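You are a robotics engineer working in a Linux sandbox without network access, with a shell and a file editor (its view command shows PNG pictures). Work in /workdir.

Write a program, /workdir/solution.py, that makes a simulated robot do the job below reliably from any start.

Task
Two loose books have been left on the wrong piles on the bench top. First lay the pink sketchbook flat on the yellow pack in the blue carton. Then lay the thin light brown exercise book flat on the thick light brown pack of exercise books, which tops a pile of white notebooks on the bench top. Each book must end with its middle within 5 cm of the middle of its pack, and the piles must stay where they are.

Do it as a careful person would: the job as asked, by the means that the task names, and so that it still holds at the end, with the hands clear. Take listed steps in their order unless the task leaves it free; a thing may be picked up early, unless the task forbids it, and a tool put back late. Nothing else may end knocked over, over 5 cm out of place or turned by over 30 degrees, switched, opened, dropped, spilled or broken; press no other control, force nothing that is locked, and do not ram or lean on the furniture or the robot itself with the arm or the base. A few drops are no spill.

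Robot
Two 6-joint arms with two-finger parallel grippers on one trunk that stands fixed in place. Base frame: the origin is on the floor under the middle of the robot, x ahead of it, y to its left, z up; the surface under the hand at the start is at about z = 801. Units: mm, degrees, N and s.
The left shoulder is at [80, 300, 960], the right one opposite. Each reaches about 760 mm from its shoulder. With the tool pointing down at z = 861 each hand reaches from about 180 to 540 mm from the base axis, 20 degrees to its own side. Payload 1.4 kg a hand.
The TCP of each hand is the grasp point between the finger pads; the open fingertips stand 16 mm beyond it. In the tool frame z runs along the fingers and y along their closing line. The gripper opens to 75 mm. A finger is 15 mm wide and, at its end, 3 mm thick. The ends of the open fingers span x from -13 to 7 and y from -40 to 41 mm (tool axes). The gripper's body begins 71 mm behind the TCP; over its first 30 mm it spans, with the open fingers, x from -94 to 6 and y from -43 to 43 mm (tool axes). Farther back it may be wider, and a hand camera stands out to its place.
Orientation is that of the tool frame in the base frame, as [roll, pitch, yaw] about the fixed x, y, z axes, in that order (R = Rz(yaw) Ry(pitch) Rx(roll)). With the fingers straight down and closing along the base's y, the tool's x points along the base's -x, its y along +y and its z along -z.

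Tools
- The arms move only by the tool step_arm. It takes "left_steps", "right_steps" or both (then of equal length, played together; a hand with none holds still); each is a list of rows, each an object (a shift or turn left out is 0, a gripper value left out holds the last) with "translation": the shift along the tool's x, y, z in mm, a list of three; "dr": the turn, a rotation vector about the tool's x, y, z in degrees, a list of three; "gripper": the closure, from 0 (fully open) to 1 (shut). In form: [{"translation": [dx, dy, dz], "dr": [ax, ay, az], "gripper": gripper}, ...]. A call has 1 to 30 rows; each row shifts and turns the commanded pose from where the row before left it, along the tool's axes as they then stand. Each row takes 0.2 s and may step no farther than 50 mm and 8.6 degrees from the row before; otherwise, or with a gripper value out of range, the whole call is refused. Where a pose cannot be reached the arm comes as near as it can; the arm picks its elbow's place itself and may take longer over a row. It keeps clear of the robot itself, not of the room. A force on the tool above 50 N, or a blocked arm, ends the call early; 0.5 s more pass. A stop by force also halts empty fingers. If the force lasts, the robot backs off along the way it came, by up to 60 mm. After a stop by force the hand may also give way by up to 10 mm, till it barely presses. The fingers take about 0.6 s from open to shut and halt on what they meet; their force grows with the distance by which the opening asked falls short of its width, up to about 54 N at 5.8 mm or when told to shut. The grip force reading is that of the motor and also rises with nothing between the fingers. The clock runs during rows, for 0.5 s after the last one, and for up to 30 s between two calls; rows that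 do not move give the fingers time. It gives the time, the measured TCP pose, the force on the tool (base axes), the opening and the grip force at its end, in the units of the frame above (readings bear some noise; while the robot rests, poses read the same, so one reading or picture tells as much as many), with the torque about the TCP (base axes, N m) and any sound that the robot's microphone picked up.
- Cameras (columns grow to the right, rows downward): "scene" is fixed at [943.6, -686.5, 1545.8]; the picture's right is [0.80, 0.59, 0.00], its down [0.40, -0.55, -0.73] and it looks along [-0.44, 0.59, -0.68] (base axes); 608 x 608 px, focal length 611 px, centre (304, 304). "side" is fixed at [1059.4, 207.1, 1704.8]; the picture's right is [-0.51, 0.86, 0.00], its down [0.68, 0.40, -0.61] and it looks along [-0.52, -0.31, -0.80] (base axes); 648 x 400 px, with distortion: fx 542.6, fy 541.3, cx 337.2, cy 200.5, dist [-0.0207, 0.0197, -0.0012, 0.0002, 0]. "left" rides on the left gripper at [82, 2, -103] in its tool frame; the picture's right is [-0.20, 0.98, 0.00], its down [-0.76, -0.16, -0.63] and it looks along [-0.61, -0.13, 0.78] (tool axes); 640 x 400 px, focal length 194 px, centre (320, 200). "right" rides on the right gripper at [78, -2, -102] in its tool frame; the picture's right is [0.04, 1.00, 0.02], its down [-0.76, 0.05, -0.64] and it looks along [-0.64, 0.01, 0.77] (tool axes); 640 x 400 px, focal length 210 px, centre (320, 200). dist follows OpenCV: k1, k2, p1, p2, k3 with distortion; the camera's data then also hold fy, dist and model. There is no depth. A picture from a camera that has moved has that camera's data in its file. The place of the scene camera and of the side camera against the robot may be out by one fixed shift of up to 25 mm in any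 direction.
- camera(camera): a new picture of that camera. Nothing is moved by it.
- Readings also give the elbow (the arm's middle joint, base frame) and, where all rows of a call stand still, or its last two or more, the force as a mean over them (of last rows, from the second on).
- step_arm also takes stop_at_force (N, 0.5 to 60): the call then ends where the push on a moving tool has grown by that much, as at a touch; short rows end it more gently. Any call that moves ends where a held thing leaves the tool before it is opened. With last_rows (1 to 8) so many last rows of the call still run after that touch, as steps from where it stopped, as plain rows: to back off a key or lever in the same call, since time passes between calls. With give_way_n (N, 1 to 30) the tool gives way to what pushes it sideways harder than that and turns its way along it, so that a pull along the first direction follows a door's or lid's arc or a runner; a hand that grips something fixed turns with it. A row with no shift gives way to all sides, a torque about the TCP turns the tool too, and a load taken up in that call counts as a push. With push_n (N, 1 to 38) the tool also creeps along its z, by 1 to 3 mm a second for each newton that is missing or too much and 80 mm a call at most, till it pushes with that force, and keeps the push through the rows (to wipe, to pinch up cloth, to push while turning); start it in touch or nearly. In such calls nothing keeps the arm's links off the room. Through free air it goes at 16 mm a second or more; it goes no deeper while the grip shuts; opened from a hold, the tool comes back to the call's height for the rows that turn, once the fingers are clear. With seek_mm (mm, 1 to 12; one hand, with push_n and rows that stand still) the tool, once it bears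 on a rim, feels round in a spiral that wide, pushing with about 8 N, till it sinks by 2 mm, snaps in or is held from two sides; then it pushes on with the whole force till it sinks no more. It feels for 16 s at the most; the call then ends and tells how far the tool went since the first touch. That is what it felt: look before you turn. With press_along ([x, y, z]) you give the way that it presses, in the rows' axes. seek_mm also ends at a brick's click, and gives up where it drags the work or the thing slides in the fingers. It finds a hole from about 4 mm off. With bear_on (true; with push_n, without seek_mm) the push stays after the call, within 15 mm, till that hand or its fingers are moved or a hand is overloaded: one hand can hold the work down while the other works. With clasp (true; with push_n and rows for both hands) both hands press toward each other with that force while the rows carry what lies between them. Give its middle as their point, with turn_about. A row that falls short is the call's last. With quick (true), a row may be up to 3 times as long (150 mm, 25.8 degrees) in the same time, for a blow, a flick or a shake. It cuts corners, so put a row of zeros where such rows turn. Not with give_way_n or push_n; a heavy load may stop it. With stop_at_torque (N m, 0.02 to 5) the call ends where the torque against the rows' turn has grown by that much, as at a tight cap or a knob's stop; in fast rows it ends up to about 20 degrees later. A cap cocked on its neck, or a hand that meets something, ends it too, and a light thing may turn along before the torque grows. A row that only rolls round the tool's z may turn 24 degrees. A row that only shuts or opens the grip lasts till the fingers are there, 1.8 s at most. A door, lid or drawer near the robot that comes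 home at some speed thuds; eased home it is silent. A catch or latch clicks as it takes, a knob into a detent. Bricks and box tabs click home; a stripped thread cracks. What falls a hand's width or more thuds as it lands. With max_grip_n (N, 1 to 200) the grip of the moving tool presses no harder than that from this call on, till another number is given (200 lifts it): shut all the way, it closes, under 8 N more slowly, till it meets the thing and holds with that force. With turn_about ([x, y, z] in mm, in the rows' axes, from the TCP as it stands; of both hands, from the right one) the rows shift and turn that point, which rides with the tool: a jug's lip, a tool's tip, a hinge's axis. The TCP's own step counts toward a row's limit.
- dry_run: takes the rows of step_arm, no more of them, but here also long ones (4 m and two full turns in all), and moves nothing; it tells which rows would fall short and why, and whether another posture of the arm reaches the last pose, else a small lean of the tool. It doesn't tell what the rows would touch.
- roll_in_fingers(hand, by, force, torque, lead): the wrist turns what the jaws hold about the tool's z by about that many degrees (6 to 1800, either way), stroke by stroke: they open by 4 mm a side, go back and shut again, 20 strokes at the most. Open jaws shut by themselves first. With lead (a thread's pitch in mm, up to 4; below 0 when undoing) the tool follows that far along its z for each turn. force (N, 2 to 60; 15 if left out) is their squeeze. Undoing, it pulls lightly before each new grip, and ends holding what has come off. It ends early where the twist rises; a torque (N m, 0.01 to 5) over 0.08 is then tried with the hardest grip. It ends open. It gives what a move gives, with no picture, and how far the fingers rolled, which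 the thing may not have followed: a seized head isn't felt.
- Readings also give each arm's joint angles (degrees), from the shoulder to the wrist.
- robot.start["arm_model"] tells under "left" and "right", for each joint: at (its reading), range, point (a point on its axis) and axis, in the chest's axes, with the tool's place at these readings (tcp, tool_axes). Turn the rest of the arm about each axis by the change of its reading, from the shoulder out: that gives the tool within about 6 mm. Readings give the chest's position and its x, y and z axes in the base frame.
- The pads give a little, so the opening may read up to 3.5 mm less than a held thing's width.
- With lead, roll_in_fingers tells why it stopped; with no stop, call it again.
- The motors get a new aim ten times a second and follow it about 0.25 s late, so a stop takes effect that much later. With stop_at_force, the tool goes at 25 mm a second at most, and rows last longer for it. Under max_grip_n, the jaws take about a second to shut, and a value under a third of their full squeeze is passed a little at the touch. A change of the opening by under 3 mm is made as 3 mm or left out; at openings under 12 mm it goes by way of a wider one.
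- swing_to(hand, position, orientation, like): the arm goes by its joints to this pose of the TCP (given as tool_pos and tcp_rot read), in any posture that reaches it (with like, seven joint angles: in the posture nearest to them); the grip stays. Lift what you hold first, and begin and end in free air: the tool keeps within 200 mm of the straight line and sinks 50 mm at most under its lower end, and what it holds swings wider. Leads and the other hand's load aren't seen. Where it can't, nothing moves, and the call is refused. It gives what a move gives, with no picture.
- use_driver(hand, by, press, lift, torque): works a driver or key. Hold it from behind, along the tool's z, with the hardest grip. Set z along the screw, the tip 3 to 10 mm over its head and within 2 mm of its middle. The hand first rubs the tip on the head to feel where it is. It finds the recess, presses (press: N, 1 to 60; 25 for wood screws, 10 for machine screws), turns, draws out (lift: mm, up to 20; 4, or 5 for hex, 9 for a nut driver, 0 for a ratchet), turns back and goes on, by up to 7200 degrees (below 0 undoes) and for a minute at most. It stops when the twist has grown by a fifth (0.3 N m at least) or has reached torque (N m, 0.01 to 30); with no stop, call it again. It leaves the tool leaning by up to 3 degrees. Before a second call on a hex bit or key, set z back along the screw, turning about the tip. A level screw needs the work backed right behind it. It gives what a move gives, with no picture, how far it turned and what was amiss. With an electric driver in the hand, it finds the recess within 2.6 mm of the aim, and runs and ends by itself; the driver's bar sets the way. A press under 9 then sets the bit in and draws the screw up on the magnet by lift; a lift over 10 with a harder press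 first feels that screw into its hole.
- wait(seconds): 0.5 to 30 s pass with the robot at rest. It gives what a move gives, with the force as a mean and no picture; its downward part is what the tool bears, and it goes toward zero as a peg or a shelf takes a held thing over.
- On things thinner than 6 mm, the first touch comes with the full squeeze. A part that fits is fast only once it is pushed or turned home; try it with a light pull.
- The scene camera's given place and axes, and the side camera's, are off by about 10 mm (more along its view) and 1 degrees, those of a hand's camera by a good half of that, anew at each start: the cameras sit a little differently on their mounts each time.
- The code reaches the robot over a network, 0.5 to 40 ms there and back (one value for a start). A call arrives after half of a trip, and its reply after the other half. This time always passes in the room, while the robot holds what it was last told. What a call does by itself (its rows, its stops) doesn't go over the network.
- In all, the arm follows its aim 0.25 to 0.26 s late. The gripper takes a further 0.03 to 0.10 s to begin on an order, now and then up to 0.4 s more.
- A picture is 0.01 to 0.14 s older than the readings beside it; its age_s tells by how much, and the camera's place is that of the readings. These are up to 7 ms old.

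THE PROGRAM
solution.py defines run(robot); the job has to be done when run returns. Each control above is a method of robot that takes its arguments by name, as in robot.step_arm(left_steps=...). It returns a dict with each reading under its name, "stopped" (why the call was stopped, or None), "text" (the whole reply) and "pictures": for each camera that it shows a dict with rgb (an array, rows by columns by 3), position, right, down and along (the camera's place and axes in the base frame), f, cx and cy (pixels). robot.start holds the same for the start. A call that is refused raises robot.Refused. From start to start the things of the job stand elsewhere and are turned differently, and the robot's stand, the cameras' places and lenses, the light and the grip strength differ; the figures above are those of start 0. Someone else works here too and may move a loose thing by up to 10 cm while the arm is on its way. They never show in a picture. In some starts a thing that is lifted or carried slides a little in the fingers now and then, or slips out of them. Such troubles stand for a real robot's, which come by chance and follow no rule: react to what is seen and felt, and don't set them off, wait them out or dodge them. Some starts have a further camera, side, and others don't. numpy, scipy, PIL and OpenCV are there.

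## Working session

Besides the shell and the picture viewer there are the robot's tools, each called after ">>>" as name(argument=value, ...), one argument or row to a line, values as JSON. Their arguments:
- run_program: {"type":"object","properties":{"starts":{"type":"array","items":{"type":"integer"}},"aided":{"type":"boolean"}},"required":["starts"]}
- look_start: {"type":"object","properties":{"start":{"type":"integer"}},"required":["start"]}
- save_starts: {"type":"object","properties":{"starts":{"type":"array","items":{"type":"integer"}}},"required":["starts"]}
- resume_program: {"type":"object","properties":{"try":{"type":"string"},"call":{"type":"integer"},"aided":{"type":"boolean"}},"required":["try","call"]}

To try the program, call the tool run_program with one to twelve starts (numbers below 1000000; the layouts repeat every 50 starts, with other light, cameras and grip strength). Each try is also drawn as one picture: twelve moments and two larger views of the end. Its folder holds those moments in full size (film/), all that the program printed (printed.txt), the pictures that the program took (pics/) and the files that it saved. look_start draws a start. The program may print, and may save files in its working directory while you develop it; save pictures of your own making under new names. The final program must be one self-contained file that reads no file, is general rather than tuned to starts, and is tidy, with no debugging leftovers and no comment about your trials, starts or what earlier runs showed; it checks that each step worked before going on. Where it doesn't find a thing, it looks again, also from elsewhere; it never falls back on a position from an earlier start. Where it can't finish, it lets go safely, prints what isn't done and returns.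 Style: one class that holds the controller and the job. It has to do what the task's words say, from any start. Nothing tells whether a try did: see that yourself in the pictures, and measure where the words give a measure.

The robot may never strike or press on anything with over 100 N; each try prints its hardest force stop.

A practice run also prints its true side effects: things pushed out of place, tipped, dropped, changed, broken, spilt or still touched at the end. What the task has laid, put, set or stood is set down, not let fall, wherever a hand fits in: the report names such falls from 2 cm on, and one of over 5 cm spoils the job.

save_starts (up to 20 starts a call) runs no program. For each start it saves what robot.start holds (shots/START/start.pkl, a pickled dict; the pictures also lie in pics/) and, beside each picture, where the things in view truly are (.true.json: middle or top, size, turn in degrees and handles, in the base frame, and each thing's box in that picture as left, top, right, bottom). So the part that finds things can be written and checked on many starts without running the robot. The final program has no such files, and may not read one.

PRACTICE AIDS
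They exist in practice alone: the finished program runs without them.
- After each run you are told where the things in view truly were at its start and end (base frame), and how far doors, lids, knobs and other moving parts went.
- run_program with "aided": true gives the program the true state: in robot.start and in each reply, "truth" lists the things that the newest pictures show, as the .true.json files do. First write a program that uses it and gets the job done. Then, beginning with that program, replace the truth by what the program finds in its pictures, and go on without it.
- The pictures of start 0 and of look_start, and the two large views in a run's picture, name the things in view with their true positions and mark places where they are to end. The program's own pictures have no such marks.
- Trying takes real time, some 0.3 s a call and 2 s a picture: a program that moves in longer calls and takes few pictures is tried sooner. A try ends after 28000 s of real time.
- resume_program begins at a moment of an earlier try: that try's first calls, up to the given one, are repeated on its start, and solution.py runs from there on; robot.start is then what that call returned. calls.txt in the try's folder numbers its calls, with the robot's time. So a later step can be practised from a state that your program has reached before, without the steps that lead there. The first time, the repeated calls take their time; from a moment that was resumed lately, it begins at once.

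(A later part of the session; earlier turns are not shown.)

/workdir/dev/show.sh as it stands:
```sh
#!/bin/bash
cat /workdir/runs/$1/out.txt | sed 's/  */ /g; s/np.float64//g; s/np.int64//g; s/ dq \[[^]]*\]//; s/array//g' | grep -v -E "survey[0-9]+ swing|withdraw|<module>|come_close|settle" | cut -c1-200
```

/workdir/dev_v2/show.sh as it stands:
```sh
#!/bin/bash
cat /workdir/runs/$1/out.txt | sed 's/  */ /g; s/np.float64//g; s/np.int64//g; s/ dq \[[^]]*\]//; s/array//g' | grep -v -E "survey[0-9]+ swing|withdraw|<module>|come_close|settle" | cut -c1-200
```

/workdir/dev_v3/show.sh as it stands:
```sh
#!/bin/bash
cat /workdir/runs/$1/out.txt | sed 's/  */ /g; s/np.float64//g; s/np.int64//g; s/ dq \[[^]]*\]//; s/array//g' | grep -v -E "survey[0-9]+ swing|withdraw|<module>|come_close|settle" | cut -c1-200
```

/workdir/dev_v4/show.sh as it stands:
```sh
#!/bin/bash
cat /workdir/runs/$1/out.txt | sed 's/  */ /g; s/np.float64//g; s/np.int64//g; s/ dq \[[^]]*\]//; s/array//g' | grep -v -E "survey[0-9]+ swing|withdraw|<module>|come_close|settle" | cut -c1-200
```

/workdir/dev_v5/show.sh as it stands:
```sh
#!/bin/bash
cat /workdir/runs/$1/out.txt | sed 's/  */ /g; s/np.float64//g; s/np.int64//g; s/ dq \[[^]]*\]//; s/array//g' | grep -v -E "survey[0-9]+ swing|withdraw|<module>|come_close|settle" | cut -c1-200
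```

>>> run_program(
  starts=[3621,12008,13021,14023,15038,16004,17011,18029,19033,20002,21019,22030],
)

```text
start 3621: the program ran to its end; ended at 144 s after 93 calls; force stops 0; side effects: none; picture: runs/026_start3621/film.png
truly, at the start (base frame, mm): sketchbook middle [656.0, -24.0, 920.0], turned 102.0 degrees; small notebook pack of five middle [549.0, 210.0, 938.0], turned -91.0 degrees; exercise book middle [603.0, -331.0, 908.0], turned -91.0 degrees; exercise book pack of six middle [614.0, -42.0, 895.0], turned 102.0 degrees; small notebook pack of five middle [648.0, -332.0, 890.0], turned -91.0 degrees; small notebook pack of five middle [540.0, 217.0, 828.0], turned 94.0 degrees; small notebook pack of five middle [549.0, 210.0, 904.0], turned -93.0 degrees; small notebook pack of five middle [552.0, 209.0, 866.0], turned -92.0 degrees; display carton middle [551.0, 216.0, 856.0], turned -91.0 degrees; notebook pack of five middle [668.0, -332.0, 858.0], turned -91.0 degrees; notebook pack of five middle [668.0, -332.0, 823.0], turned -91.0 degrees; bench basket pull handle middle [633.0, 409.0, 1031.0], turned to -0.0 degrees (shut 0.0, open 140.0); notebook pack of five middle [676.0, -44.0, 858.0], turned -1.0 degrees; notebook pack of five middle [676.0, -44.0, 823.0], turned -1.0 degrees; rubber stamp middle [669.0, -623.0, 844.0], turned -44.0 degrees; bench basket front left wheel middle [734.0, 258.0, 836.0], turned to 0.0 degrees (shut 0.0, open 360.0)
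truly, at the end (base frame, mm): sketchbook middle [543.0, 197.0, 957.0], turned 125.0 degrees; small notebook pack of five middle [549.0, 210.0, 938.0], turned -91.0 degrees; exercise book middle [581.0, -41.0, 918.0], turned -48.0 degrees; exercise book pack of six middle [616.0, -40.0, 895.0], turned 101.0 degrees
truly, parts that move: bench basket pull handle turns from 0 (shut) to 140 (open) degrees: -0 at the start, -0 to -0 on the way, -0 at the end; bench basket front left wheel turns from 0 (shut) to 360 (open) degrees: 0 at the start, 0 to 0 on the way, 0 at the end; bench basket front handle turns from 0 (shut) to 92 (open) degrees: -0 at the start, -0 to -0 on the way, -0 at the end
push:sk pinch:sk lay:sk pinch:ex lay:ex [13, 34]

start 12008: the program ran to its end; ended at 101 s after 70 calls; force stops 0; side effects: none; picture: runs/026_start12008/film.png
truly, at the start (base frame, mm): sketchbook middle [663.0, -34.0, 910.0], turned -179.0 degrees; small notebook pack of five middle [539.0, 196.0, 928.0], turned -84.0 degrees; exercise book middle [637.0, -339.0, 898.0], turned -88.0 degrees; exercise book pack of six middle [673.0, -78.0, 885.0], turned -179.0 degrees; small notebook pack of five middle [539.0, 196.0, 894.0], turned -86.0 degrees; small notebook pack of five middle [542.0, 196.0, 856.0], turned -85.0 degrees; small notebook pack of five middle [542.0, 204.0, 818.0], turned 93.0 degrees; display carton middle [556.0, 204.0, 847.0], turned -88.0 degrees; small notebook pack of five middle [682.0, -338.0, 880.0], turned -88.0 degrees; notebook pack of five middle [702.0, -337.0, 848.0], turned -88.0 degrees; notebook pack of five middle [702.0, -337.0, 813.0], turned -88.0 degrees; bench basket pull handle middle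 [627.0, 401.0, 1021.0], turned to -0.0 degrees (shut 0.0, open 140.0); notebook pack of five middle [694.0, -57.0, 848.0], turned 2.0 degrees; notebook pack of five middle [694.0, -57.0, 813.0], turned 2.0 degrees; rubber stamp middle [638.0, -608.0, 834.0], turned -70.0 degrees; bench basket front left wheel middle [736.0, 256.0, 826.0], turned to 0.0 degrees (shut 0.0, open 360.0)
truly, at the end (base frame, mm): sketchbook middle [530.0, 202.0, 947.0], turned 140.0 degrees; small notebook pack of five middle [539.0, 196.0, 928.0], turned -84.0 degrees; exercise book middle [657.0, -77.0, 908.0], turned -88.0 degrees; exercise book pack of six middle [673.0, -78.0, 885.0], turned -179.0 degrees
truly, parts that move: bench basket pull handle turns from 0 (shut) to 140 (open) degrees: -0 at the start, -0 to -0 on the way, -0 at the end; bench basket front left wheel turns from 0 (shut) to 360 (open) degrees: 0 at the start, 0 to 0 on the way, 0 at the end; bench basket front handle turns from 0 (shut) to 92 (open) degrees: -0 at the start, -0 to -0 on the way, -0 at the end; bench basket front right wheel turns from 0 (shut) to 360 (open) degrees: 0 at the start, 0 to 0 on the way, 0 at the end; scanner power switch turns from -9 (shut) to 9 (open) degrees: 9 at the start, 9 to 9 on the way, 9 at the end
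pinch:sk lay:sk pinch:ex lay:ex [10, 15]

start 13021: the program ran to its end; ended at 101 s after 52 calls; force stops 0; side effects: none; picture: runs/026_start13021/film.png
truly, at the start (base frame, mm): sketchbook middle [656.0, -24.0, 920.0], turned 102.0 degrees; small notebook pack of five middle [549.0, 210.0, 938.0], turned -91.0 degrees; exercise book middle [603.0, -331.0, 908.0], turned -91.0 degrees; exercise book pack of six middle [614.0, -42.0, 895.0], turned 102.0 degrees; small notebook pack of five middle [648.0, -332.0, 890.0], turned -91.0 degrees; small notebook pack of five middle [540.0, 217.0, 828.0], turned 94.0 degrees; small notebook pack of five middle [549.0, 210.0, 904.0], turned -93.0 degrees; small notebook pack of five middle [552.0, 209.0, 866.0], turned -92.0 degrees; display carton middle [551.0, 216.0, 856.0], turned -91.0 degrees; notebook pack of five middle [668.0, -332.0, 858.0], turned -91.0 degrees; notebook pack of five middle [668.0, -332.0, 823.0], turned -91.0 degrees; bench basket pull handle middle [633.0, 409.0, 1031.0], turned to -0.0 degrees (shut 0.0, open 140.0); notebook pack of five middle [676.0, -44.0, 858.0], turned -1.0 degrees; notebook pack of five middle [676.0, -44.0, 823.0], turned -1.0 degrees; rubber stamp middle [669.0, -623.0, 844.0], turned -44.0 degrees; bench basket front left wheel middle [734.0, 258.0, 836.0], turned to 0.0 degrees (shut 0.0, open 360.0)
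truly, at the end (base frame, mm): sketchbook middle [691.0, -43.0, 920.0], turned 110.0 degrees; small notebook pack of five middle [549.0, 210.0, 938.0], turned -91.0 degrees; exercise book middle [603.0, -331.0, 908.0], turned -91.0 degrees; exercise book pack of six middle [614.0, -42.0, 895.0], turned 102.0 degrees
truly, parts that move: bench basket pull handle turns from 0 (shut) to 140 (open) degrees: -0 at the start, -0 to -0 on the way, -0 at the end; bench basket front left wheel turns from 0 (shut) to 360 (open) degrees: 0 at the start, 0 to 0 on the way, 0 at the end; bench basket front handle turns from 0 (shut) to 92 (open) degrees: -0 at the start, -0 to -0 on the way, -0 at the end
push:sk push:sk [None, None]

start 14023: the program ran to its end; ended at 134 s after 89 calls; force stops 0; side effects: none; picture: runs/026_start14023/film.png
truly, at the start (base frame, mm): sketchbook middle [705.0, 59.0, 919.0], turned 92.0 degrees; small notebook pack of five middle [607.0, 306.0, 937.0], turned -97.0 degrees; exercise book middle [632.0, -235.0, 907.0], turned -93.0 degrees; exercise book pack of six middle [660.0, 49.0, 894.0], turned 92.0 degrees; small notebook pack of five middle [677.0, -238.0, 889.0], turned -93.0 degrees; display carton middle [597.0, 312.0, 858.0], turned -93.0 degrees; small notebook pack of five middle [601.0, 313.0, 827.0], turned 79.0 degrees; small notebook pack of five middle [607.0, 306.0, 903.0], turned -99.0 degrees; small notebook pack of five middle [610.0, 305.0, 865.0], turned -98.0 degrees; notebook pack of five middle [697.0, -239.0, 857.0], turned -93.0 degrees; notebook pack of five middle [697.0, -239.0, 822.0], turned -93.0 degrees; rubber stamp middle [613.0, -563.0, 843.0], turned -146.0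 degrees; marker pen middle [738.0, -471.0, 814.0], turned -55.0 degrees
truly, at the end (base frame, mm): sketchbook middle [598.0, 293.0, 957.0], turned 97.0 degrees; small notebook pack of five middle [607.0, 306.0, 937.0], turned -97.0 degrees; exercise book middle [637.0, 51.0, 917.0], turned -53.0 degrees; exercise book pack of six middle [660.0, 49.0, 894.0], turned 92.0 degrees
truly, parts that move: bench basket pull handle turns from 0 (shut) to 140 (open) degrees: -0 at the start, -0 to -0 on the way, -0 at the end; bench basket front left wheel turns from 0 (shut) to 360 (open) degrees: 0 at the start, 0 to 0 on the way, 0 at the end; bench basket front handle turns from 0 (shut) to 92 (open) degrees: -0 at the start, -0 to -0 on the way, -0 at the end
push:sk pinch:sk lay:sk pinch:ex lay:ex [13, 22]

start 15038: the program ran to its end; ended at 140 s after 94 calls; force stops 0; side effects: none; picture: runs/026_start15038/film.png
truly, at the start (base frame, mm): sketchbook middle [682.0, 28.0, 917.0], turned 90.0 degrees; small notebook pack of five middle [573.0, 289.0, 935.0], turned 91.0 degrees; exercise book middle [607.0, -259.0, 905.0], turned -93.0 degrees; exercise book pack of six middle [637.0, 19.0, 892.0], turned 90.0 degrees; small notebook pack of five middle [652.0, -261.0, 887.0], turned -93.0 degrees; small notebook pack of five middle [564.0, 288.0, 825.0], turned 90.0 degrees; small notebook pack of five middle [570.0, 289.0, 863.0], turned 91.0 degrees; small notebook pack of five middle [573.0, 289.0, 901.0], turned 90.0 degrees; display carton middle [569.0, 288.0, 853.0], turned -93.0 degrees; notebook pack of five middle [672.0, -262.0, 855.0], turned -93.0 degrees; notebook pack of five middle [672.0, -262.0, 820.0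], turned -93.0 degrees; rubber stamp middle [611.0, -510.0, 841.0], turned -97.0 degrees; marker pen middle [699.0, -545.0, 811.0], turned -75.0 degrees; bench basket pull handle middle [656.0, 479.0, 1028.0], turned to -0.0 degrees (shut 0.0, open 140.0); notebook pack of five middle [697.0, 15.0, 855.0], turned -4.0 degrees; notebook pack of five middle [697.0, 15.0, 820.0], turned -4.0 degrees
truly, at the end (base frame, mm): sketchbook middle [568.0, 277.0, 954.0], turned 123.0 degrees; small notebook pack of five middle [573.0, 289.0, 934.0], turned 91.0 degrees; exercise book middle [640.0, -19.0, 914.0], turned -44.0 degrees; exercise book pack of six middle [637.0, 19.0, 892.0], turned 90.0 degrees
truly, parts that move: bench basket pull handle turns from 0 (shut) to 140 (open) degrees: -0 at the start, -0 to -0 on the way, -0 at the end; bench basket front left wheel turns from 0 (shut) to 360 (open) degrees: 0 at the start, 0 to 0 on the way, 0 at the end; bench basket front handle turns from 0 (shut) to 92 (open) degrees: -0 at the start, -0 to -0 on the way, -0 at the end
push:sk pinch:sk lay:sk pinch:ex lay:ex [14, 38]

start 16004: the program ran to its end; ended at 92 s after 67 calls; force stops 0; side effects: none; picture: runs/026_start16004/film.png
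truly, at the start (base frame, mm): sketchbook middle [665.0, 64.0, 905.0], turned -35.0 degrees; small notebook pack of five middle [601.0, 344.0, 923.0], turned -98.0 degrees; exercise book middle [639.0, -197.0, 893.0], turned -93.0 degrees; exercise book pack of six middle [684.0, 106.0, 880.0], turned -35.0 degrees; small notebook pack of five middle [601.0, 344.0, 889.0], turned -99.0 degrees; small notebook pack of five middle [604.0, 344.0, 851.0], turned -98.0 degrees; display carton middle [600.0, 350.0, 844.0], turned -93.0 degrees; small notebook pack of five middle [684.0, -199.0, 875.0], turned -93.0 degrees; small notebook pack of five middle [605.0, 351.0, 813.0], turned 78.0 degrees; notebook pack of five middle [704.0, -200.0, 843.0], turned -93.0 degrees; notebook pack of five middle [704.0, -200.0, 808.0], turned -93.0 degrees; rubber stamp middle [686.0, -470.0, 829.0], turned -113.0 degrees; marker pen middle [782.0, -414.0, 799.0], turned -122.0 degrees
truly, at the end (base frame, mm): sketchbook middle [595.0, 332.0, 942.0], turned 5.0 degrees; small notebook pack of five middle [601.0, 344.0, 923.0], turned -98.0 degrees; exercise book middle [655.0, 117.0, 903.0], turned -91.0 degrees; exercise book pack of six middle [684.0, 106.0, 880.0], turned -35.0 degrees
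truly, parts that move: bench basket front left wheel turns from 0 (shut) to 360 (open) degrees: 0 at the start, 0 to 0 on the way, 0 at the end; bench basket pull handle turns from 0 (shut) to 140 (open) degrees: -0 at the start, -0 to -0 on the way, -0 at the end; bench basket front handle turns from 0 (shut) to 92 (open) degrees: -0 at the start, -0 to -0 on the way, -0 at the end
pinch:sk lay:sk pinch:ex lay:ex [12, 31]

start 17011: the program ran to its end; ended at 127 s after 86 calls; force stops 0; side effects: none; picture: runs/026_start17011/film.png
truly, at the start (base frame, mm): sketchbook middle [656.0, -29.0, 910.0], turned 153.0 degrees; small notebook pack of five middle [556.0, 210.0, 929.0], turned 80.0 degrees; exercise book middle [613.0, -332.0, 899.0], turned -92.0 degrees; exercise book pack of six middle [643.0, -73.0, 886.0], turned 153.0 degrees; small notebook pack of five middle [658.0, -334.0, 881.0], turned -92.0 degrees; small notebook pack of five middle [553.0, 211.0, 857.0], turned 80.0 degrees; small notebook pack of five middle [556.0, 210.0, 895.0], turned 79.0 degrees; display carton middle [571.0, 215.0, 850.0], turned -92.0 degrees; notebook pack of five middle [678.0, -335.0, 848.0], turned -92.0 degrees; small notebook pack of five middle [570.0, 202.0, 819.0], turned -96.0 degrees; notebook pack of five middle [678.0, -335.0, 813.0], turned -92.0 degrees; notebook pack of five middle [684.0, -63.0, 848.0], turned -4.0 degrees; notebook pack of five middle [684.0, -63.0, 813.0], turned -4.0 degrees; bench basket pull handle middle [657.0, 407.0, 1022.0], turned to -0.0 degrees (shut 0.0, open 140.0); rubber stamp middle [587.0, -659.0, 835.0], turned -94.0 degrees; marker pen middle [718.0, -597.0, 805.0], turned -97.0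 degrees
truly, at the end (base frame, mm): sketchbook middle [563.0, 207.0, 948.0], turned -154.0 degrees; small notebook pack of five middle [556.0, 210.0, 929.0], turned 80.0 degrees; exercise book middle [630.0, -63.0, 909.0], turned -92.0 degrees; exercise book pack of six middle [643.0, -73.0, 886.0], turned 153.0 degrees
truly, parts that move: bench basket pull handle turns from 0 (shut) to 140 (open) degrees: -0 at the start, -0 to -0 on the way, -0 at the end; bench basket front handle turns from 0 (shut) to 92 (open) degrees: -0 at the start, -0 to -0 on the way, -0 at the end; bench basket front left wheel turns from 0 (shut) to 360 (open) degrees: 0 at the start, 0 to 0 on the way, 0 at the end
push:sk pinch:sk lay:sk pinch:ex lay:ex [7, 18]

start 18029: the program ran to its end; ended at 98 s after 75 calls; force stops 0; side effects: none; picture: runs/026_start18029/film.png
truly, at the start (base frame, mm): sketchbook middle [659.0, -49.0, 915.0], turned -44.0 degrees; small notebook pack of five middle [567.0, 249.0, 933.0], turned 100.0 degrees; exercise book middle [657.0, -296.0, 903.0], turned -87.0 degrees; exercise book pack of six middle [684.0, -10.0, 890.0], turned -44.0 degrees; small notebook pack of five middle [564.0, 248.0, 861.0], turned 100.0 degrees; small notebook pack of five middle [567.0, 249.0, 899.0], turned 99.0 degrees; display carton middle [568.0, 245.0, 853.0], turned -87.0 degrees; small notebook pack of five middle [570.0, 244.0, 823.0], turned -81.0 degrees; small notebook pack of five middle [702.0, -294.0, 885.0], turned -87.0 degrees; notebook pack of five middle [722.0, -293.0, 853.0], turned -87.0 degrees; notebook pack of five middle [722.0, -293.0, 818.0], turned -87.0 degrees; bench basket pull handle middle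 [637.0, 444.0, 1026.0], turned to -0.0 degrees (shut 0.0, open 140.0); notebook pack of five middle [700.0, -17.0, 853.0], turned 4.0 degrees; notebook pack of five middle [705.0, -20.0, 818.0], turned 4.0 degrees; bench basket front left wheel middle [748.0, 300.0, 831.0], turned to 0.0 degrees (shut 0.0, open 360.0)
truly, at the end (base frame, mm): sketchbook middle [574.0, 229.0, 952.0], turned 26.0 degrees; small notebook pack of five middle [567.0, 249.0, 933.0], turned 100.0 degrees; exercise book middle [670.0, 5.0, 913.0], turned -87.0 degrees; exercise book pack of six middle [684.0, -10.0, 890.0], turned -44.0 degrees
truly, parts that move: bench basket pull handle turns from 0 (shut) to 140 (open) degrees: -0 at the start, -0 to -0 on the way, -0 at the end; bench basket front left wheel turns from 0 (shut) to 360 (open) degrees: 0 at the start, 0 to 0 on the way, 0 at the end; bench basket front handle turns from 0 (shut) to 92 (open) degrees: -0 at the start, -0 to -0 on the way, -0 at the end
pinch:sk lay:sk pinch:ex lay:ex [22, 20]

start 19033: the program ran to its end; ended at 93 s after 72 calls; force stops 0; side effects: none; picture: runs/026_start19033/film.png
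truly, at the start (base frame, mm): sketchbook middle [503.0, 13.0, 924.0], turned -115.0 degrees; small notebook pack of five middle [414.0, 261.0, 942.0], turned -81.0 degrees; exercise book middle [526.0, -266.0, 912.0], turned -85.0 degrees; exercise book pack of six middle [547.0, 2.0, 899.0], turned -115.0 degrees; bench basket pull handle middle [479.0, 473.0, 1035.0], turned to -0.0 degrees (shut 0.0, open 140.0); small notebook pack of five middle [414.0, 261.0, 908.0], turned -82.0 degrees; small notebook pack of five middle [571.0, -262.0, 894.0], turned -85.0 degrees; small notebook pack of five middle [417.0, 262.0, 870.0], turned -81.0 degrees; display carton middle [417.0, 272.0, 862.0], turned -85.0 degrees; small notebook pack of five middle [414.0, 271.0, 832.0], turned 99.0 degrees; notebook pack of five middle [591.0, -260.0, 862.0], turned -85.0 degrees; notebook pack of five middle [591.0, -260.0, 827.0], turned -85.0 degrees; bench basket front handle middle [580.0, 481.0, 1171.0], turned to -0.0 degrees (shut 0.0, open 92.0); rubber stamp middle [538.0, -593.0, 848.0], turned -71.0 degrees; bench basket front left wheel middle [595.0, 334.0, 840.0], turned to 0.0 degrees (shut 0.0, open 360.0); notebook pack of five middle [563.0, 18.0, 862.0], turned 2.0 degrees
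truly, at the end (base frame, mm): sketchbook middle [390.0, 260.0, 961.0], turned -114.0 degrees; small notebook pack of five middle [414.0, 261.0, 942.0], turned -81.0 degrees; exercise book middle [546.0, -5.0, 922.0], turned -56.0 degrees; exercise book pack of six middle [547.0, 2.0, 899.0], turned -115.0 degrees; bench basket pull handle middle [479.0, 473.0, 1035.0], turned to -0.0 degrees (shut 0.0, open 140.0); small notebook pack of five middle [414.0, 261.0, 908.0], turned -82.0 degrees; small notebook pack of five middle [417.0, 262.0, 870.0], turned -81.0 degrees; display carton middle [417.0, 272.0, 862.0], turned -85.0 degrees; small notebook pack of five middle [414.0, 271.0, 832.0], turned 99.0 degrees; bench basket front handle middle [580.0, 481.0, 1171.0], turned to -0.0 degrees (shut 0.0, open 92.0)
truly, parts that move: bench basket pull handle turns from 0 (shut) to 140 (open) degrees: -0 at the start, -0 to -0 on the way, -0 at the end; bench basket front handle turns from 0 (shut) to 92 (open) degrees: -0 at the start, -0 to -0 on the way, -0 at the end; bench basket front left wheel turns from 0 (shut) to 360 (open) degrees: 0 at the start, 0 to 0 on the way, 0 at the end
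pinch:sk lay:sk pinch:ex lay:ex [22, 8]

start 20002: the program ran to its end; ended at 126 s after 88 calls; force stops 0; side effects: none; picture: runs/026_start20002/film.png
truly, at the start (base frame, mm): sketchbook middle [676.0, 33.0, 909.0], turned 127.0 degrees; small notebook pack of five middle [603.0, 296.0, 927.0], turned -99.0 degrees; exercise book middle [622.0, -247.0, 898.0], turned -97.0 degrees; exercise book pack of six middle [645.0, -1.0, 885.0], turned 127.0 degrees; small notebook pack of five middle [667.0, -252.0, 880.0], turned -97.0 degrees; notebook pack of five middle [687.0, -255.0, 847.0], turned -97.0 degrees; small notebook pack of five middle [603.0, 296.0, 893.0], turned -100.0 degrees; small notebook pack of five middle [606.0, 296.0, 855.0], turned -99.0 degrees; notebook pack of five middle [687.0, -255.0, 812.0], turned -97.0 degrees; small notebook pack of five middle [607.0, 300.0, 818.0], turned 83.0 degrees; display carton middle [620.0, 302.0, 849.0], turned -97.0 degrees; rubber stamp middle [673.0, -525.0, 834.0], turned -59.0 degrees; marker pen middle [726.0, -463.0, 804.0], turned -53.0 degrees; notebook pack of five middle [708.0, 18.0, 847.0], turned -7.0 degrees
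truly, at the end (base frame, mm): sketchbook middle [577.0, 300.0, 947.0], turned 122.0 degrees; small notebook pack of five middle [603.0, 296.0, 927.0], turned -99.0 degrees; exercise book middle [628.0, 21.0, 907.0], turned -94.0 degrees; exercise book pack of six middle [645.0, -1.0, 885.0], turned 127.0 degrees
truly, parts that move: bench basket front left wheel turns from 0 (shut) to 360 (open) degrees: 0 at the start, 0 to 0 on the way, 0 at the end; bench basket pull handle turns from 0 (shut) to 140 (open) degrees: -0 at the start, -0 to -0 on the way, -0 at the end; bench basket front handle turns from 0 (shut) to 92 (open) degrees: -0 at the start, -0 to -0 on the way, -0 at the end
push:sk pinch:sk lay:sk pinch:ex lay:ex [24, 30]

start 21019: the program ran to its end; ended at 126 s after 91 calls; force stops 0; side effects: none; picture: runs/026_start21019/film.png
truly, at the start (base frame, mm): sketchbook middle [729.0, 15.0, 909.0], turned 131.0 degrees; small notebook pack of five middle [624.0, 258.0, 927.0], turned -87.0 degrees; exercise book middle [694.0, -283.0, 898.0], turned -90.0 degrees; exercise book pack of six middle [701.0, -21.0, 885.0], turned 131.0 degrees; small notebook pack of five middle [624.0, 258.0, 893.0], turned -89.0 degrees; small notebook pack of five middle [627.0, 258.0, 855.0], turned -87.0 degrees; small notebook pack of five middle [623.0, 271.0, 817.0], turned 94.0 degrees; display carton middle [628.0, 262.0, 849.0], turned -90.0 degrees; small notebook pack of five middle [739.0, -283.0, 880.0], turned -90.0 degrees; notebook pack of five middle [759.0, -283.0, 847.0], turned -90.0 degrees; notebook pack of five middle [759.0, -283.0, 812.0], turned -90.0 degrees; bench basket pull handle middle [705.0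, 457.0, 1020.0], turned to -0.0 degrees (shut 0.0, open 140.0); rubber stamp middle [696.0, -577.0, 834.0], turned -100.0 degrees; bench basket front left wheel middle [810.0, 309.0, 826.0], turned to 0.0 degrees (shut 0.0, open 360.0)
truly, at the end (base frame, mm): sketchbook middle [606.0, 257.0, 947.0], turned 125.0 degrees; small notebook pack of five middle [624.0, 258.0, 927.0], turned -87.0 degrees; exercise book middle [689.0, 0.0, 907.0], turned -90.0 degrees; exercise book pack of six middle [701.0, -21.0, 885.0], turned 131.0 degrees
truly, parts that move: bench basket pull handle turns from 0 (shut) to 140 (open) degrees: -0 at the start, -0 to -0 on the way, -0 at the end; bench basket front left wheel turns from 0 (shut) to 360 (open) degrees: 0 at the start, 0 to 0 on the way, 0 at the end; bench basket front handle turns from 0 (shut) to 92 (open) degrees: -0 at the start, -0 to -0 on the way, -0 at the end; scanner power switch turns from -9 (shut) to 9 (open) degrees: 9 at the start, 9 to 9 on the way, 9 at the end
push:sk pinch:sk lay:sk pinch:ex lay:ex [17, 25]

start 22030: the program ran to its end; ended at 97 s after 75 calls; force stops 0; side effects: none; picture: runs/026_start22030/film.png
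truly, at the start (base frame, mm): sketchbook middle [668.0, 81.0, 917.0], turned -96.0 degrees; small notebook pack of five middle [608.0, 338.0, 935.0], turned -86.0 degrees; exercise book middle [693.0, -195.0, 905.0], turned -87.0 degrees; exercise book pack of six middle [713.0, 85.0, 892.0], turned -96.0 degrees; small notebook pack of five middle [608.0, 338.0, 901.0], turned -87.0 degrees; display carton middle [602.0, 347.0, 856.0], turned -87.0 degrees; small notebook pack of five middle [611.0, 338.0, 863.0], turned -86.0 degrees; small notebook pack of five middle [738.0, -193.0, 887.0], turned -87.0 degrees; notebook pack of five middle [758.0, -192.0, 855.0], turned -87.0 degrees; notebook pack of five middle [758.0, -192.0, 820.0], turned -87.0 degrees; bench basket pull handle middle [671.0, 545.0, 1028.0], turned to -0.0 degrees (shut 0.0, open 140.0); bench basket front left wheel middle [782.0, 402.0, 833.0], turned to 0.0 degrees (shut 0.0, open 360.0); notebook pack of five middle [738.0, 72.0, 855.0], turned -15.0 degrees; notebook pack of five middle [738.0, 72.0, 820.0], turned -15.0 degrees; rubber stamp middle [800.0, -480.0, 841.0], turned -106.0 degrees
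truly, at the end (base frame, mm): sketchbook middle [594.0, 325.0, 954.0], turned -46.0 degrees; small notebook pack of five middle [608.0, 338.0, 935.0], turned -86.0 degrees; exercise book middle [715.0, 77.0, 915.0], turned -68.0 degrees; exercise book pack of six middle [713.0, 85.0, 892.0], turned -96.0 degrees
truly, parts that move: bench basket pull handle turns from 0 (shut) to 140 (open) degrees: -0 at the start, -0 to -0 on the way, -0 at the end; bench basket front left wheel turns from 0 (shut) to 360 (open) degrees: 0 at the start, 0 to 0 on the way, 0 at the end; bench basket front handle turns from 0 (shut) to 92 (open) degrees: -0 at the start, -0 to -0 on the way, -0 at the end
pinch:sk lay:sk pinch:ex lay:ex [18, 9]
```

```bash
cd /workdir/dev; ./show.sh 026_start13021; echo; ./show.sh 026_start3621 | head -40
```

```text
UPDATE 14 ['scene', 'side', 'left', 'right'] sk[659 -24 923 102]1.0 ex[ 607 -332 908 89]1.0 ye[549 209 951 89]0.9 bl[ 651 -333 901 89]0.4 br[616 -43 913 102]0.3 [ 1.3 -2.5 -4.9 -0.5 1.1 -1.5]
ACT push sketchbook ('right', ([ 10.8, -51.9, 0. ]), ([556.8, 13.3, 933.9]), 12, 36, ([674.2, -48.6, 922.8]), 110)
 #15 reach_out769 swing764 r tip [ 529.9 11.7 1014. ] err [2.1 4.2 6.8] gap 63.1
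UPDATE 21 ['scene', 'side', 'right'] sk[657 -24 925 102]1.0 ex[ 606 -332 910 89]1.0 ye[547 210 953 89]0.6 bl[ 650 -333 904 89]0.4 br[616 -44 916 102]0.3 [ 2.8 -0.4 -6.4 -1.1 0.8 -0.7]
 #22 push1026 move735 r tip [570.3 17.6 967.5] err [0.6 1. 3.4] gap 63.1
 #23 push1027 move735 r tip [568.9 16. 943.7] err [-0.7 -0.5 -1.3] gap 63.1
 #24 push1029 move735 r tip [570.5 17.7 931.2] err [0.8 1.1 2.1] gap 63.1
 #25 put_right1141 push1030 r tip [570.9 17.4 929.3] err [1.2 0.8 0.1] gap 63.1
 #26 push1031 move735 r tip [580.3 -37.8 930. ] err [-0.2 -2.4 0.9] gap 63.1
 #27 put_right1141 push1032 r tip [580.7 -36.1 931. ] err [ 0.2 -0.9 1.9] gap 63.1
 #28 push1033 move735 r tip [579.5 -25.5 962.8] err [ 1.2 -0.6 -1.2] gap 63.1
UPDATE 36 ['scene', 'side', 'right'] sk[670 -52 925 110]1.0 ex[ 606 -333 911 89]1.0 ye[547 210 953 89]0.9 bl[ 650 -334 904 89]0.4 br[616 -44 916 102]0.5 [-0.3 0.3 -1.6 -0.7 1.2 -1.1]
ACT push sketchbook ('left', ([35.8, 12.7, 0. ]), ([565.3, -46.7, 937.3]), -46, 40, ([693.7, -46.4, 925.5]), 108)
 #37 reach_out769 swing764 l tip [ 546.1 -31. 1015.3] err [ 0.4 -4.1 5.8] gap 45.4
UPDATE 43 ['scene', 'side', 'left'] sk[670 -52 926 110]1.0 ex[ 606 -333 911 89]1.0 ye[548 210 953 89]0.9 bl[ 650 -334 905 89]0.4 br[616 -44 916 102]0.5 [-1. -1.6 0.2 0.4 0.5 2.6]
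 #44 push1026 move735 l tip [575.9 -58.2 967.2] err [ 0.8 -1. 2.9] gap 45.4
 #45 push1027 move735 l tip [573. -58.1 940.5] err [-1.9 -0.9 -4.6] gap 45.4
 #50 push1029 move735 l tip [577.8 -58.6 932.1] err [ 2.7 -1.3 2.6] gap 45.4
 #51 put_right1141 push1030 l tip [578.1 -57.8 930.8] err [ 3. -0.5 1.3] gap 45.6
 #52 push1031 move735 l tip [612.3 -43.8 930.7] err [1.4 0.7 1.3] gap 45.8
 #53 put_right1141 push1032 l tip [611.3 -44.9 932.4] err [ 0.5 -0.3 3. ] gap 45.4
 #54 push1033 move735 l tip [604.9 -47.4 964.6] err [ 1.2 -0.4 0.2] gap 45.4
UPDATE 62 ['scene', 'side', 'left'] sk[694 -43 925 110]1.0 ex[ 606 -332 910 89]1.0 ye[549 209 953 89]0.9 bl[ 651 -334 904 89]0.4 br[616 -44 916 102]0.5 [-2.3 -2. 3.2 0.5 -0.3 2.9]
The hands cannot get at the sketchbook.
Not done: the sketchbook does not lie flat on the middle of the yellow pack.
Not done: the exercise book does not lie flat on the middle of the brown pack.

UPDATE 14 ['scene', 'side', 'left', 'right'] sk[659 -22 923 102]1.0 ex[ 605 -330 909 89]1.0 ye[549 211 950 89]0.9 bl[ 650 -332 903 89]0.4 br[616 -42 914 101]0.4 [-1.4 0.9 -4.2 -1.3 1.5 -1.9]
ACT push sketchbook ('right', ([ 10.8, -51.9, -0. ]), ([556.7, 14.6, 934.6]), 12, 36, ([674. , -46.9, 923.4]), 110)
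 #15 reach_out769 swing764 r tip [ 528.6 13.7 1007.7] err [ 1. 4.9 -0. ] gap 63.0
UPDATE 21 ['scene', 'side', 'right'] sk[658 -22 926 102]1.0 ex[ 605 -331 912 89]1.0 ye[548 211 953 89]0.9 bl[ 650 -332 905 89]0.4 br[616 -42 916 102]0.3 [ 0.7 0. -6. -1.6 1.5 -0.9]
 #22 push1026 move735 r tip [569.6 19.5 965.7] err [-0.8 1.7 1. ] gap 63.0
 #23 push1027 move735 r tip [569.1 19.9 944.4] err [-1.2 2.1 -1.2] gap 63.0
 #24 push1029 move735 r tip [571.7 19.5 931.9] err [1.2 1.6 2. ] gap 63.0
 #25 put_right1141 push1030 r tip [572.2 19.1 930. ] err [1.7 1.2 0.2] gap 63.0
 #26 push1031 move735 r tip [582.6 -40.5 930. ] err [ 1.3 -5.8 0.2] gap 63.0
 #27 put_right1141 push1032 r tip [582.3 -35.8 932. ] err [ 1. -1.6 2.1] gap 63.0
 #28 push1033 move735 r tip [581.5 -23.7 963.9] err [ 2.5 0. -0.8] gap 63.0
UPDATE 36 ['scene', 'side', 'right'] sk[675 -53 926 110]1.0 ex[ 606 -331 912 89]1.0 ye[549 211 953 89]0.9 bl[ 651 -332 906 89]0.4 br[617 -42 916 102]0.5 [-1.9 1.3 -1.4 -1.4 1.5 -1.6]
PLAN sketchbook {'cost': (77.0), 'promise': (71.0), 'hand': 'right', 'spot': ([-50.8, 79.7]), 'angle': (300), 'pitch': (17), 'roll': (-90)}
ACT pinch sketchbook 
 #37 reach_out769 swing764 r tip [ 590.6 -160.5 980. ] err [-2.8 3.4 -2.1] gap 72.0
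UPDATE 43 ['scene', 'side', 'right'] sk[673 -54 927 110]1.0 ex[ 605 -331 913 89]0.9 ye[548 211 954 89]0.9 bl[ 650 -333 906 89]0.4 br[615 -42 917 102]0.5 [ 4.2 0. -4.4 0.3 2.3 -1.3]
 #44 pinch1071 move735 r tip [ 594.3 -153.3 934.6] err [-1.2 -0.7 -4.4] gap 72.0
 #48 pinch1071 move735 r tip [ 624.4 -121. 940.8] err [ 1.6 -0.5 1.6] gap 72.0
 #49 pinch1073 move735 r tip [ 620.3 -122.2 966.4] err [-0.1 1. -5.2] gap 8.8
 #50 pinch1074 grip740 r tip [ 620.3 -122.2 966.6] err [-0.1 1. -5. ] gap 8.8
UPDATE 54 ['scene', 'side'] sk[ 679 -49 947 -253]0.9 ex[ 605 -331 913 89]0.9 ye[548 211 954 89]0.9 bl[ 650 -333 906 89]0.4 br[617 -40 917 102]0.5 [ 12.5 -11.3 16.4 -0.1 0.6 -0. ]
GRASP [-54.5 79.4] -57 [ 1. -1.5]
ACT lay sketchbook 
 #55 lay1090 move735 r tip [ 619.1 -122.9 1006.3] err [-1.1 -0.6 -6.6] gap 8.8
UPDATE 59 ['scene', 'side'] sk[ 680 -48 995 -253]0.9 ex[ 605 -331 913 89]0.9 ye[548 211 954 89]0.9 bl[ 650 -333 906 89]0.4 br[617 -40 917 101]0.6 [ 12.4 -11.5 16.4 -0.1 0.5 -0. ]
GRASP [-54.3 80.5] -57 [-1.3 -0.3]
 #60 lay1090 move735 r tip [ 620.4 -121.2 1001.1] err [ 0.1 1. -3.2] gap 8.8
UPDATE 64 ['scene', 'side'] sk[ 683 -49 992 -254]0.9 ex[ 605 -331 913 89]0.9 ye[548 211 954 89]0.9 bl[ 650 -333 907 89]0.4 br[617 -40 917 101]0.5 [ 12.6 -11.4 17. -0.1 0.5 -0. ]
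GRASP [-52.4 80.6] -57 [-1. -0.1]
 #65 lay1090 move735 r tip [501.3 90.3 999.6] err [ 3.3 -1.3 -5.1] gap 8.8
UPDATE 69 ['scene', 'side'] sk[ 535 176 987 -234]0.9 ex[ 605 -331 914 89]1.0 ye[548 211 955 89]0.5 bl[ 651 -333 907 89]0.4 br[616 -40 918 102]0.8 [ 13.1 -11.2 18. -0.1 0.6 -0. ]
GRASP [-50.3 78.6] -57 [-0.7 -0.2]
 #70 lay1098 move735 r tip [508.5 113.1 988.1] err [ 3.2 -0.2 8.6] gap 8.5
 #71 let_go1057 move735 r tip [508.3 116.6 980. ] err [2.1 1. 2.3] gap 71.5
 #72 let_go1060 move735 r tip [487.7 70.1 974.1] err [-0.8 1.4 -3.3] gap 71.5
UPDATE 80 ['scene', 'side', 'right'] sk[ 544 199 965 -234]1.0 ex[ 606 -331 914 89]1.0 ye[548 211 955 89]0.4 bl[ 651 -333 907 89]0.4 br[617 -40 918 102]0.9 [-3.5 0.7 0.4 -1.4 1.3 -1.4]
PLAN exercise book {'cost': (85.2), 'promise': (69.5), 'hand': 'right', 'spot': ([52.9, 71.7]), 'angle': (250), 'pitch': (10), 'roll': (90)}
ACT pinch exercise book 
 #82 reach_out769 swing764 r tip [ 490.5 -256.7 974.5] err [-2.8 0.5 -3.4] gap 74.5
UPDATE 88 ['scene', 'side', 'right'] sk[ 544 199 965 -234]1.0 ex[ 605 -331 914 89]1.0 ye[548 211 955 89]0.4 bl[ 651 -333 908 89]0.4 br[616 -40 918 102]0.9 [ 3.6 -0.6 -1.4 0.9 1.5 -0.1]
```

View /workdir/runs/026_start13021/film.png

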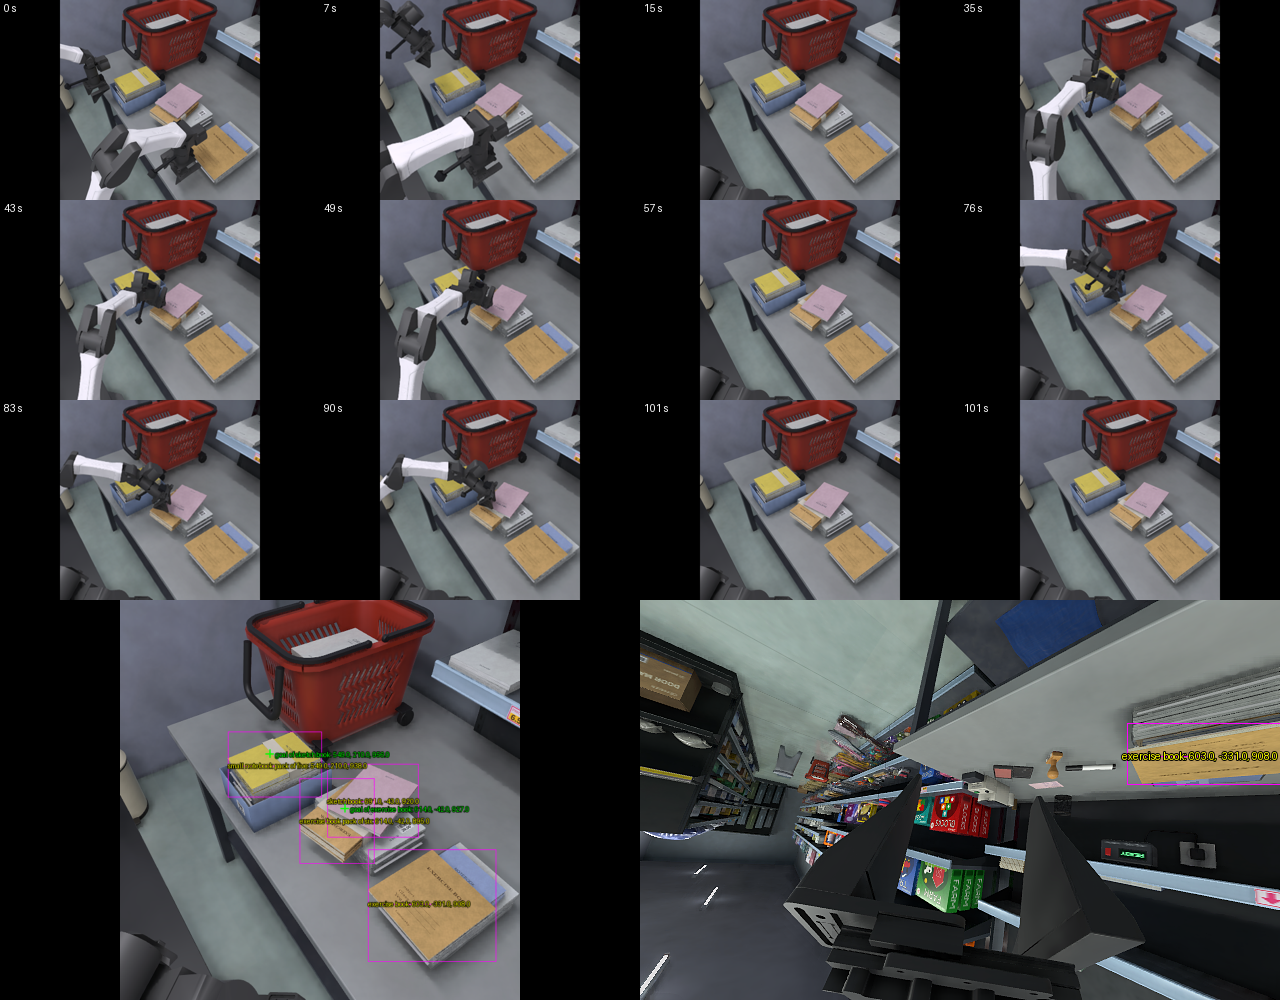

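```bash
cd /workdir/dev && cat t_hard.py; echo ----; cat t_plan.py; echo ----; cat t_map.py; echo; ls
```

```text
from t_plan import *
import multiprocessing as mp
def synth(i,oh):
    j=make(i);b=j.box('brown pack');s=j.box('sketchbook');d=oh-bearing(s.top-b.top)
    j.estimate[SLOTS['sketchbook'][:3]]=b.top+turn('z',d)@(s.top-b.top)
    for n in('sketchbook','brown pack'): j.estimate[SLOTS[n][3]]+=d
    dy=-18*(math.sin(math.radians(oh))-math.sin(math.radians(oh-d)))
    for n in('sketchbook','brown pack'): j.estimate[SLOTS[n][1]]+=dy
    return j
def one(a): return (*a,desc(synth(*a),'sketchbook')[0])
H=[(3,-57),(34,-59),(23,-49),(29,-56),(29,92),(37,-56),(21,-45),(1,-30),(1,20),(15,-30),(18,-40),(3,-36),(4,82),(8,-45),(30,79),(36,-21),(36,69),(36,94),(0,80),(1,86),(15,-43),(18,-60),(18,76),(23,90),(26,87),(37,-45),(32,-53),(38,87),(20,86),(25,-55)]
if __name__=='__main__':
    with mp.Pool(2) as p:
        for r in p.map(one,H,chunksize=1):print(*r)
----
import sys,time,pickle,json
exec(''.join(open(f).read() for f in ('p1_head.py','p2_see.py','p3_move.py','p4_plan.py')))
from geo import alltruth,mont
np.set_printoptions(precision=0,suppress=True,linewidth=220)
def named(t):
    o={}
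    for x in t:
        n={'sketchbook':'sketchbook','exercise book':'exercise book','exercise book pack of six':'brown pack'}.get(x['name'])
        if x['name']=='small notebook pack of five' and x['size'][2]<33: n='yellow pack' if x['centre'][1]>50 else 'blue pack'
        if n:o[n]=np.r_[np.array(x['centre'])+UP*x['size'][2]/2,x['yaw']]
    return o
def make(i):
    s=pickle.load(open(f'/workdir/shots/{i}/start.pkl','rb'));T=named(alltruth(i))
    j=BookJob(SimpleNamespace(start=s))
    for n in T: j.estimate[SLOTS[n]]=np.r_[T[n],0,0,THINGS[n].size[:2]];j.seen[n]=1
    j.solid=[SimpleNamespace(name=x['name'],top=np.array(x['centre'])+UP*x['size'][2]/2,yaw=x['yaw'],size=np.array(x['size'][:2])) for x in alltruth(i) if 'carton' in x['name'] or x['name']=='notebook pack of five']
    return j
def tclear(j,poses,book):
    pts=np.vstack([hand_points(p,PINCH_GAP) for p in [poses.front,*straight_path(poses.front,poses.inside,8,90)]])
    S=j.solid+[SimpleNamespace(name=n,**vars(j.box(n))) for n in THINGS if n!=book]
    return min((round(np.maximum(beyond_rim(b,pts),pts[:,2]-b.top[2]).min()),b.name[:4]) for b in S)
def desc(j,book):
    t0=time.time();b=j.box(book);s,g=j.plan(book);d=''
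    if s and (not g or g.cost>s.cost):
        d=f"[{g.cost if g else -1:.0f}>{s.cost:.0f} {s.hand[0]} {bearing(s.shift):.0f}/{length(s.shift)-PUSH_RUN_UP:.0f} sk{wrap(bearing(s.down[1][:,2])-bearing(s.shift)+90,180):.0f} p{slope_of(s.down[1][:,2]):.0f} r{s.place.yaw-b.yaw:.0f}] "
        b=s.place;g=j.plan_grasp(book,b)
    t=time.time()-t0
    if not g: return f'NONE {d} {t:.1f}s',None
    L=g.lay
    d+=f"{g.cost:.0f} {g.hand[0]}{'+-'[g.roll*HANDS[g.hand]<0]} {g.spot.astype(int)} hd{wrap(b.yaw+g.angle):.0f} lv{g.spot@towards(g.angle+90)[:2]:.0f} p{g.pitch} lay{bearing(L.shut[1][:,2]):.0f}/{slope_of(L.shut[1][:,2]):.0f} o{length(level(L.place[:3]-j.box(GOALS[book]).top)):.0f}"
    d+=f" {tclear(j,pinch_poses(g,b,j.box(j.nearest_pack(b)),g.pitch),book)}{tclear(j,L,book)}".replace("'",'').replace(', ','')
    return d+f' {t:.0f}s',L
if __name__=='__main__':
  for i in (map(int,sys.argv[1:]) if sys.argv[1:] else range(40)):
    j=make(i);b=j.box('brown pack');oh=bearing(j.box('sketchbook').top-b.top)
    d,L=desc(j,'sketchbook')
    j.estimate[SLOTS['sketchbook'][:4]]=L.place[:4] if L else (*(j.box('yellow pack').top+9*UP),0)
    print(i,b.top[:2].astype(int),f'oh{oh:.0f}',d,'|',desc(j,'exercise book')[0])
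----
from t_two import *
def gap(a,b): return min(beyond_rim(a,on_face(b,np.vstack([CORNERS,rim_points(20)[0]])*b.size)).min(),beyond_rim(b,on_face(a,CORNERS*a.size)).min())
def ok(j):
    if j.plan_grasp('sketchbook',j.box('sketchbook')):return 'g'
    for sh,d,s in sorted(strokes(j),key=lambda s:s[2].place.top[0]):
        if j.plan_grasp('sketchbook',s.place):return 'p'
    return 'X'
def row(i):
    o=''
    for oh in range(-70,111,10):
        j=synth(i,oh);s,e,y=map(j.box,('sketchbook','exercise book','yellow pack'))
        o+='.' if gap(s,e)<28 or gap(s,y)<22 else ok(j)
    return f"{i:2d} {o} {make(i).box('brown pack').top[:2]}"
if __name__=='__main__':
  with mp.Pool(2) as p:print(*p.map(row,list(map(int,sys.argv[1:])) or [4,29,20,22,1,15,0,19,18,30,36,37,6,14,10,8],chunksize=1),sep='\n')

base.py
brief.py
build.sh
col.py
ed.py
exp1.py
exp2.py
exp3.py
geo.py
harness.py
hull.npy
kin.py
m.png
m2.png
mont.py
p1_head.py
p2_see.py
p3_move.py
p4_plan.py
p5_job.py
proto.py
replay.py
show.sh
t_all.py
t_bite.py
t_carton.py
t_catch.py
t_cover.py
t_first.py
t_flat.py
t_gap.py
t_hand.py
t_handle.py
t_hard.py
t_hull.py
t_map.py
t_none.py
t_over.py
t_plan.py
t_push.py
t_relax.py
t_see.py
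t_two.py
t_why.py
tips.py
tips2.py
```

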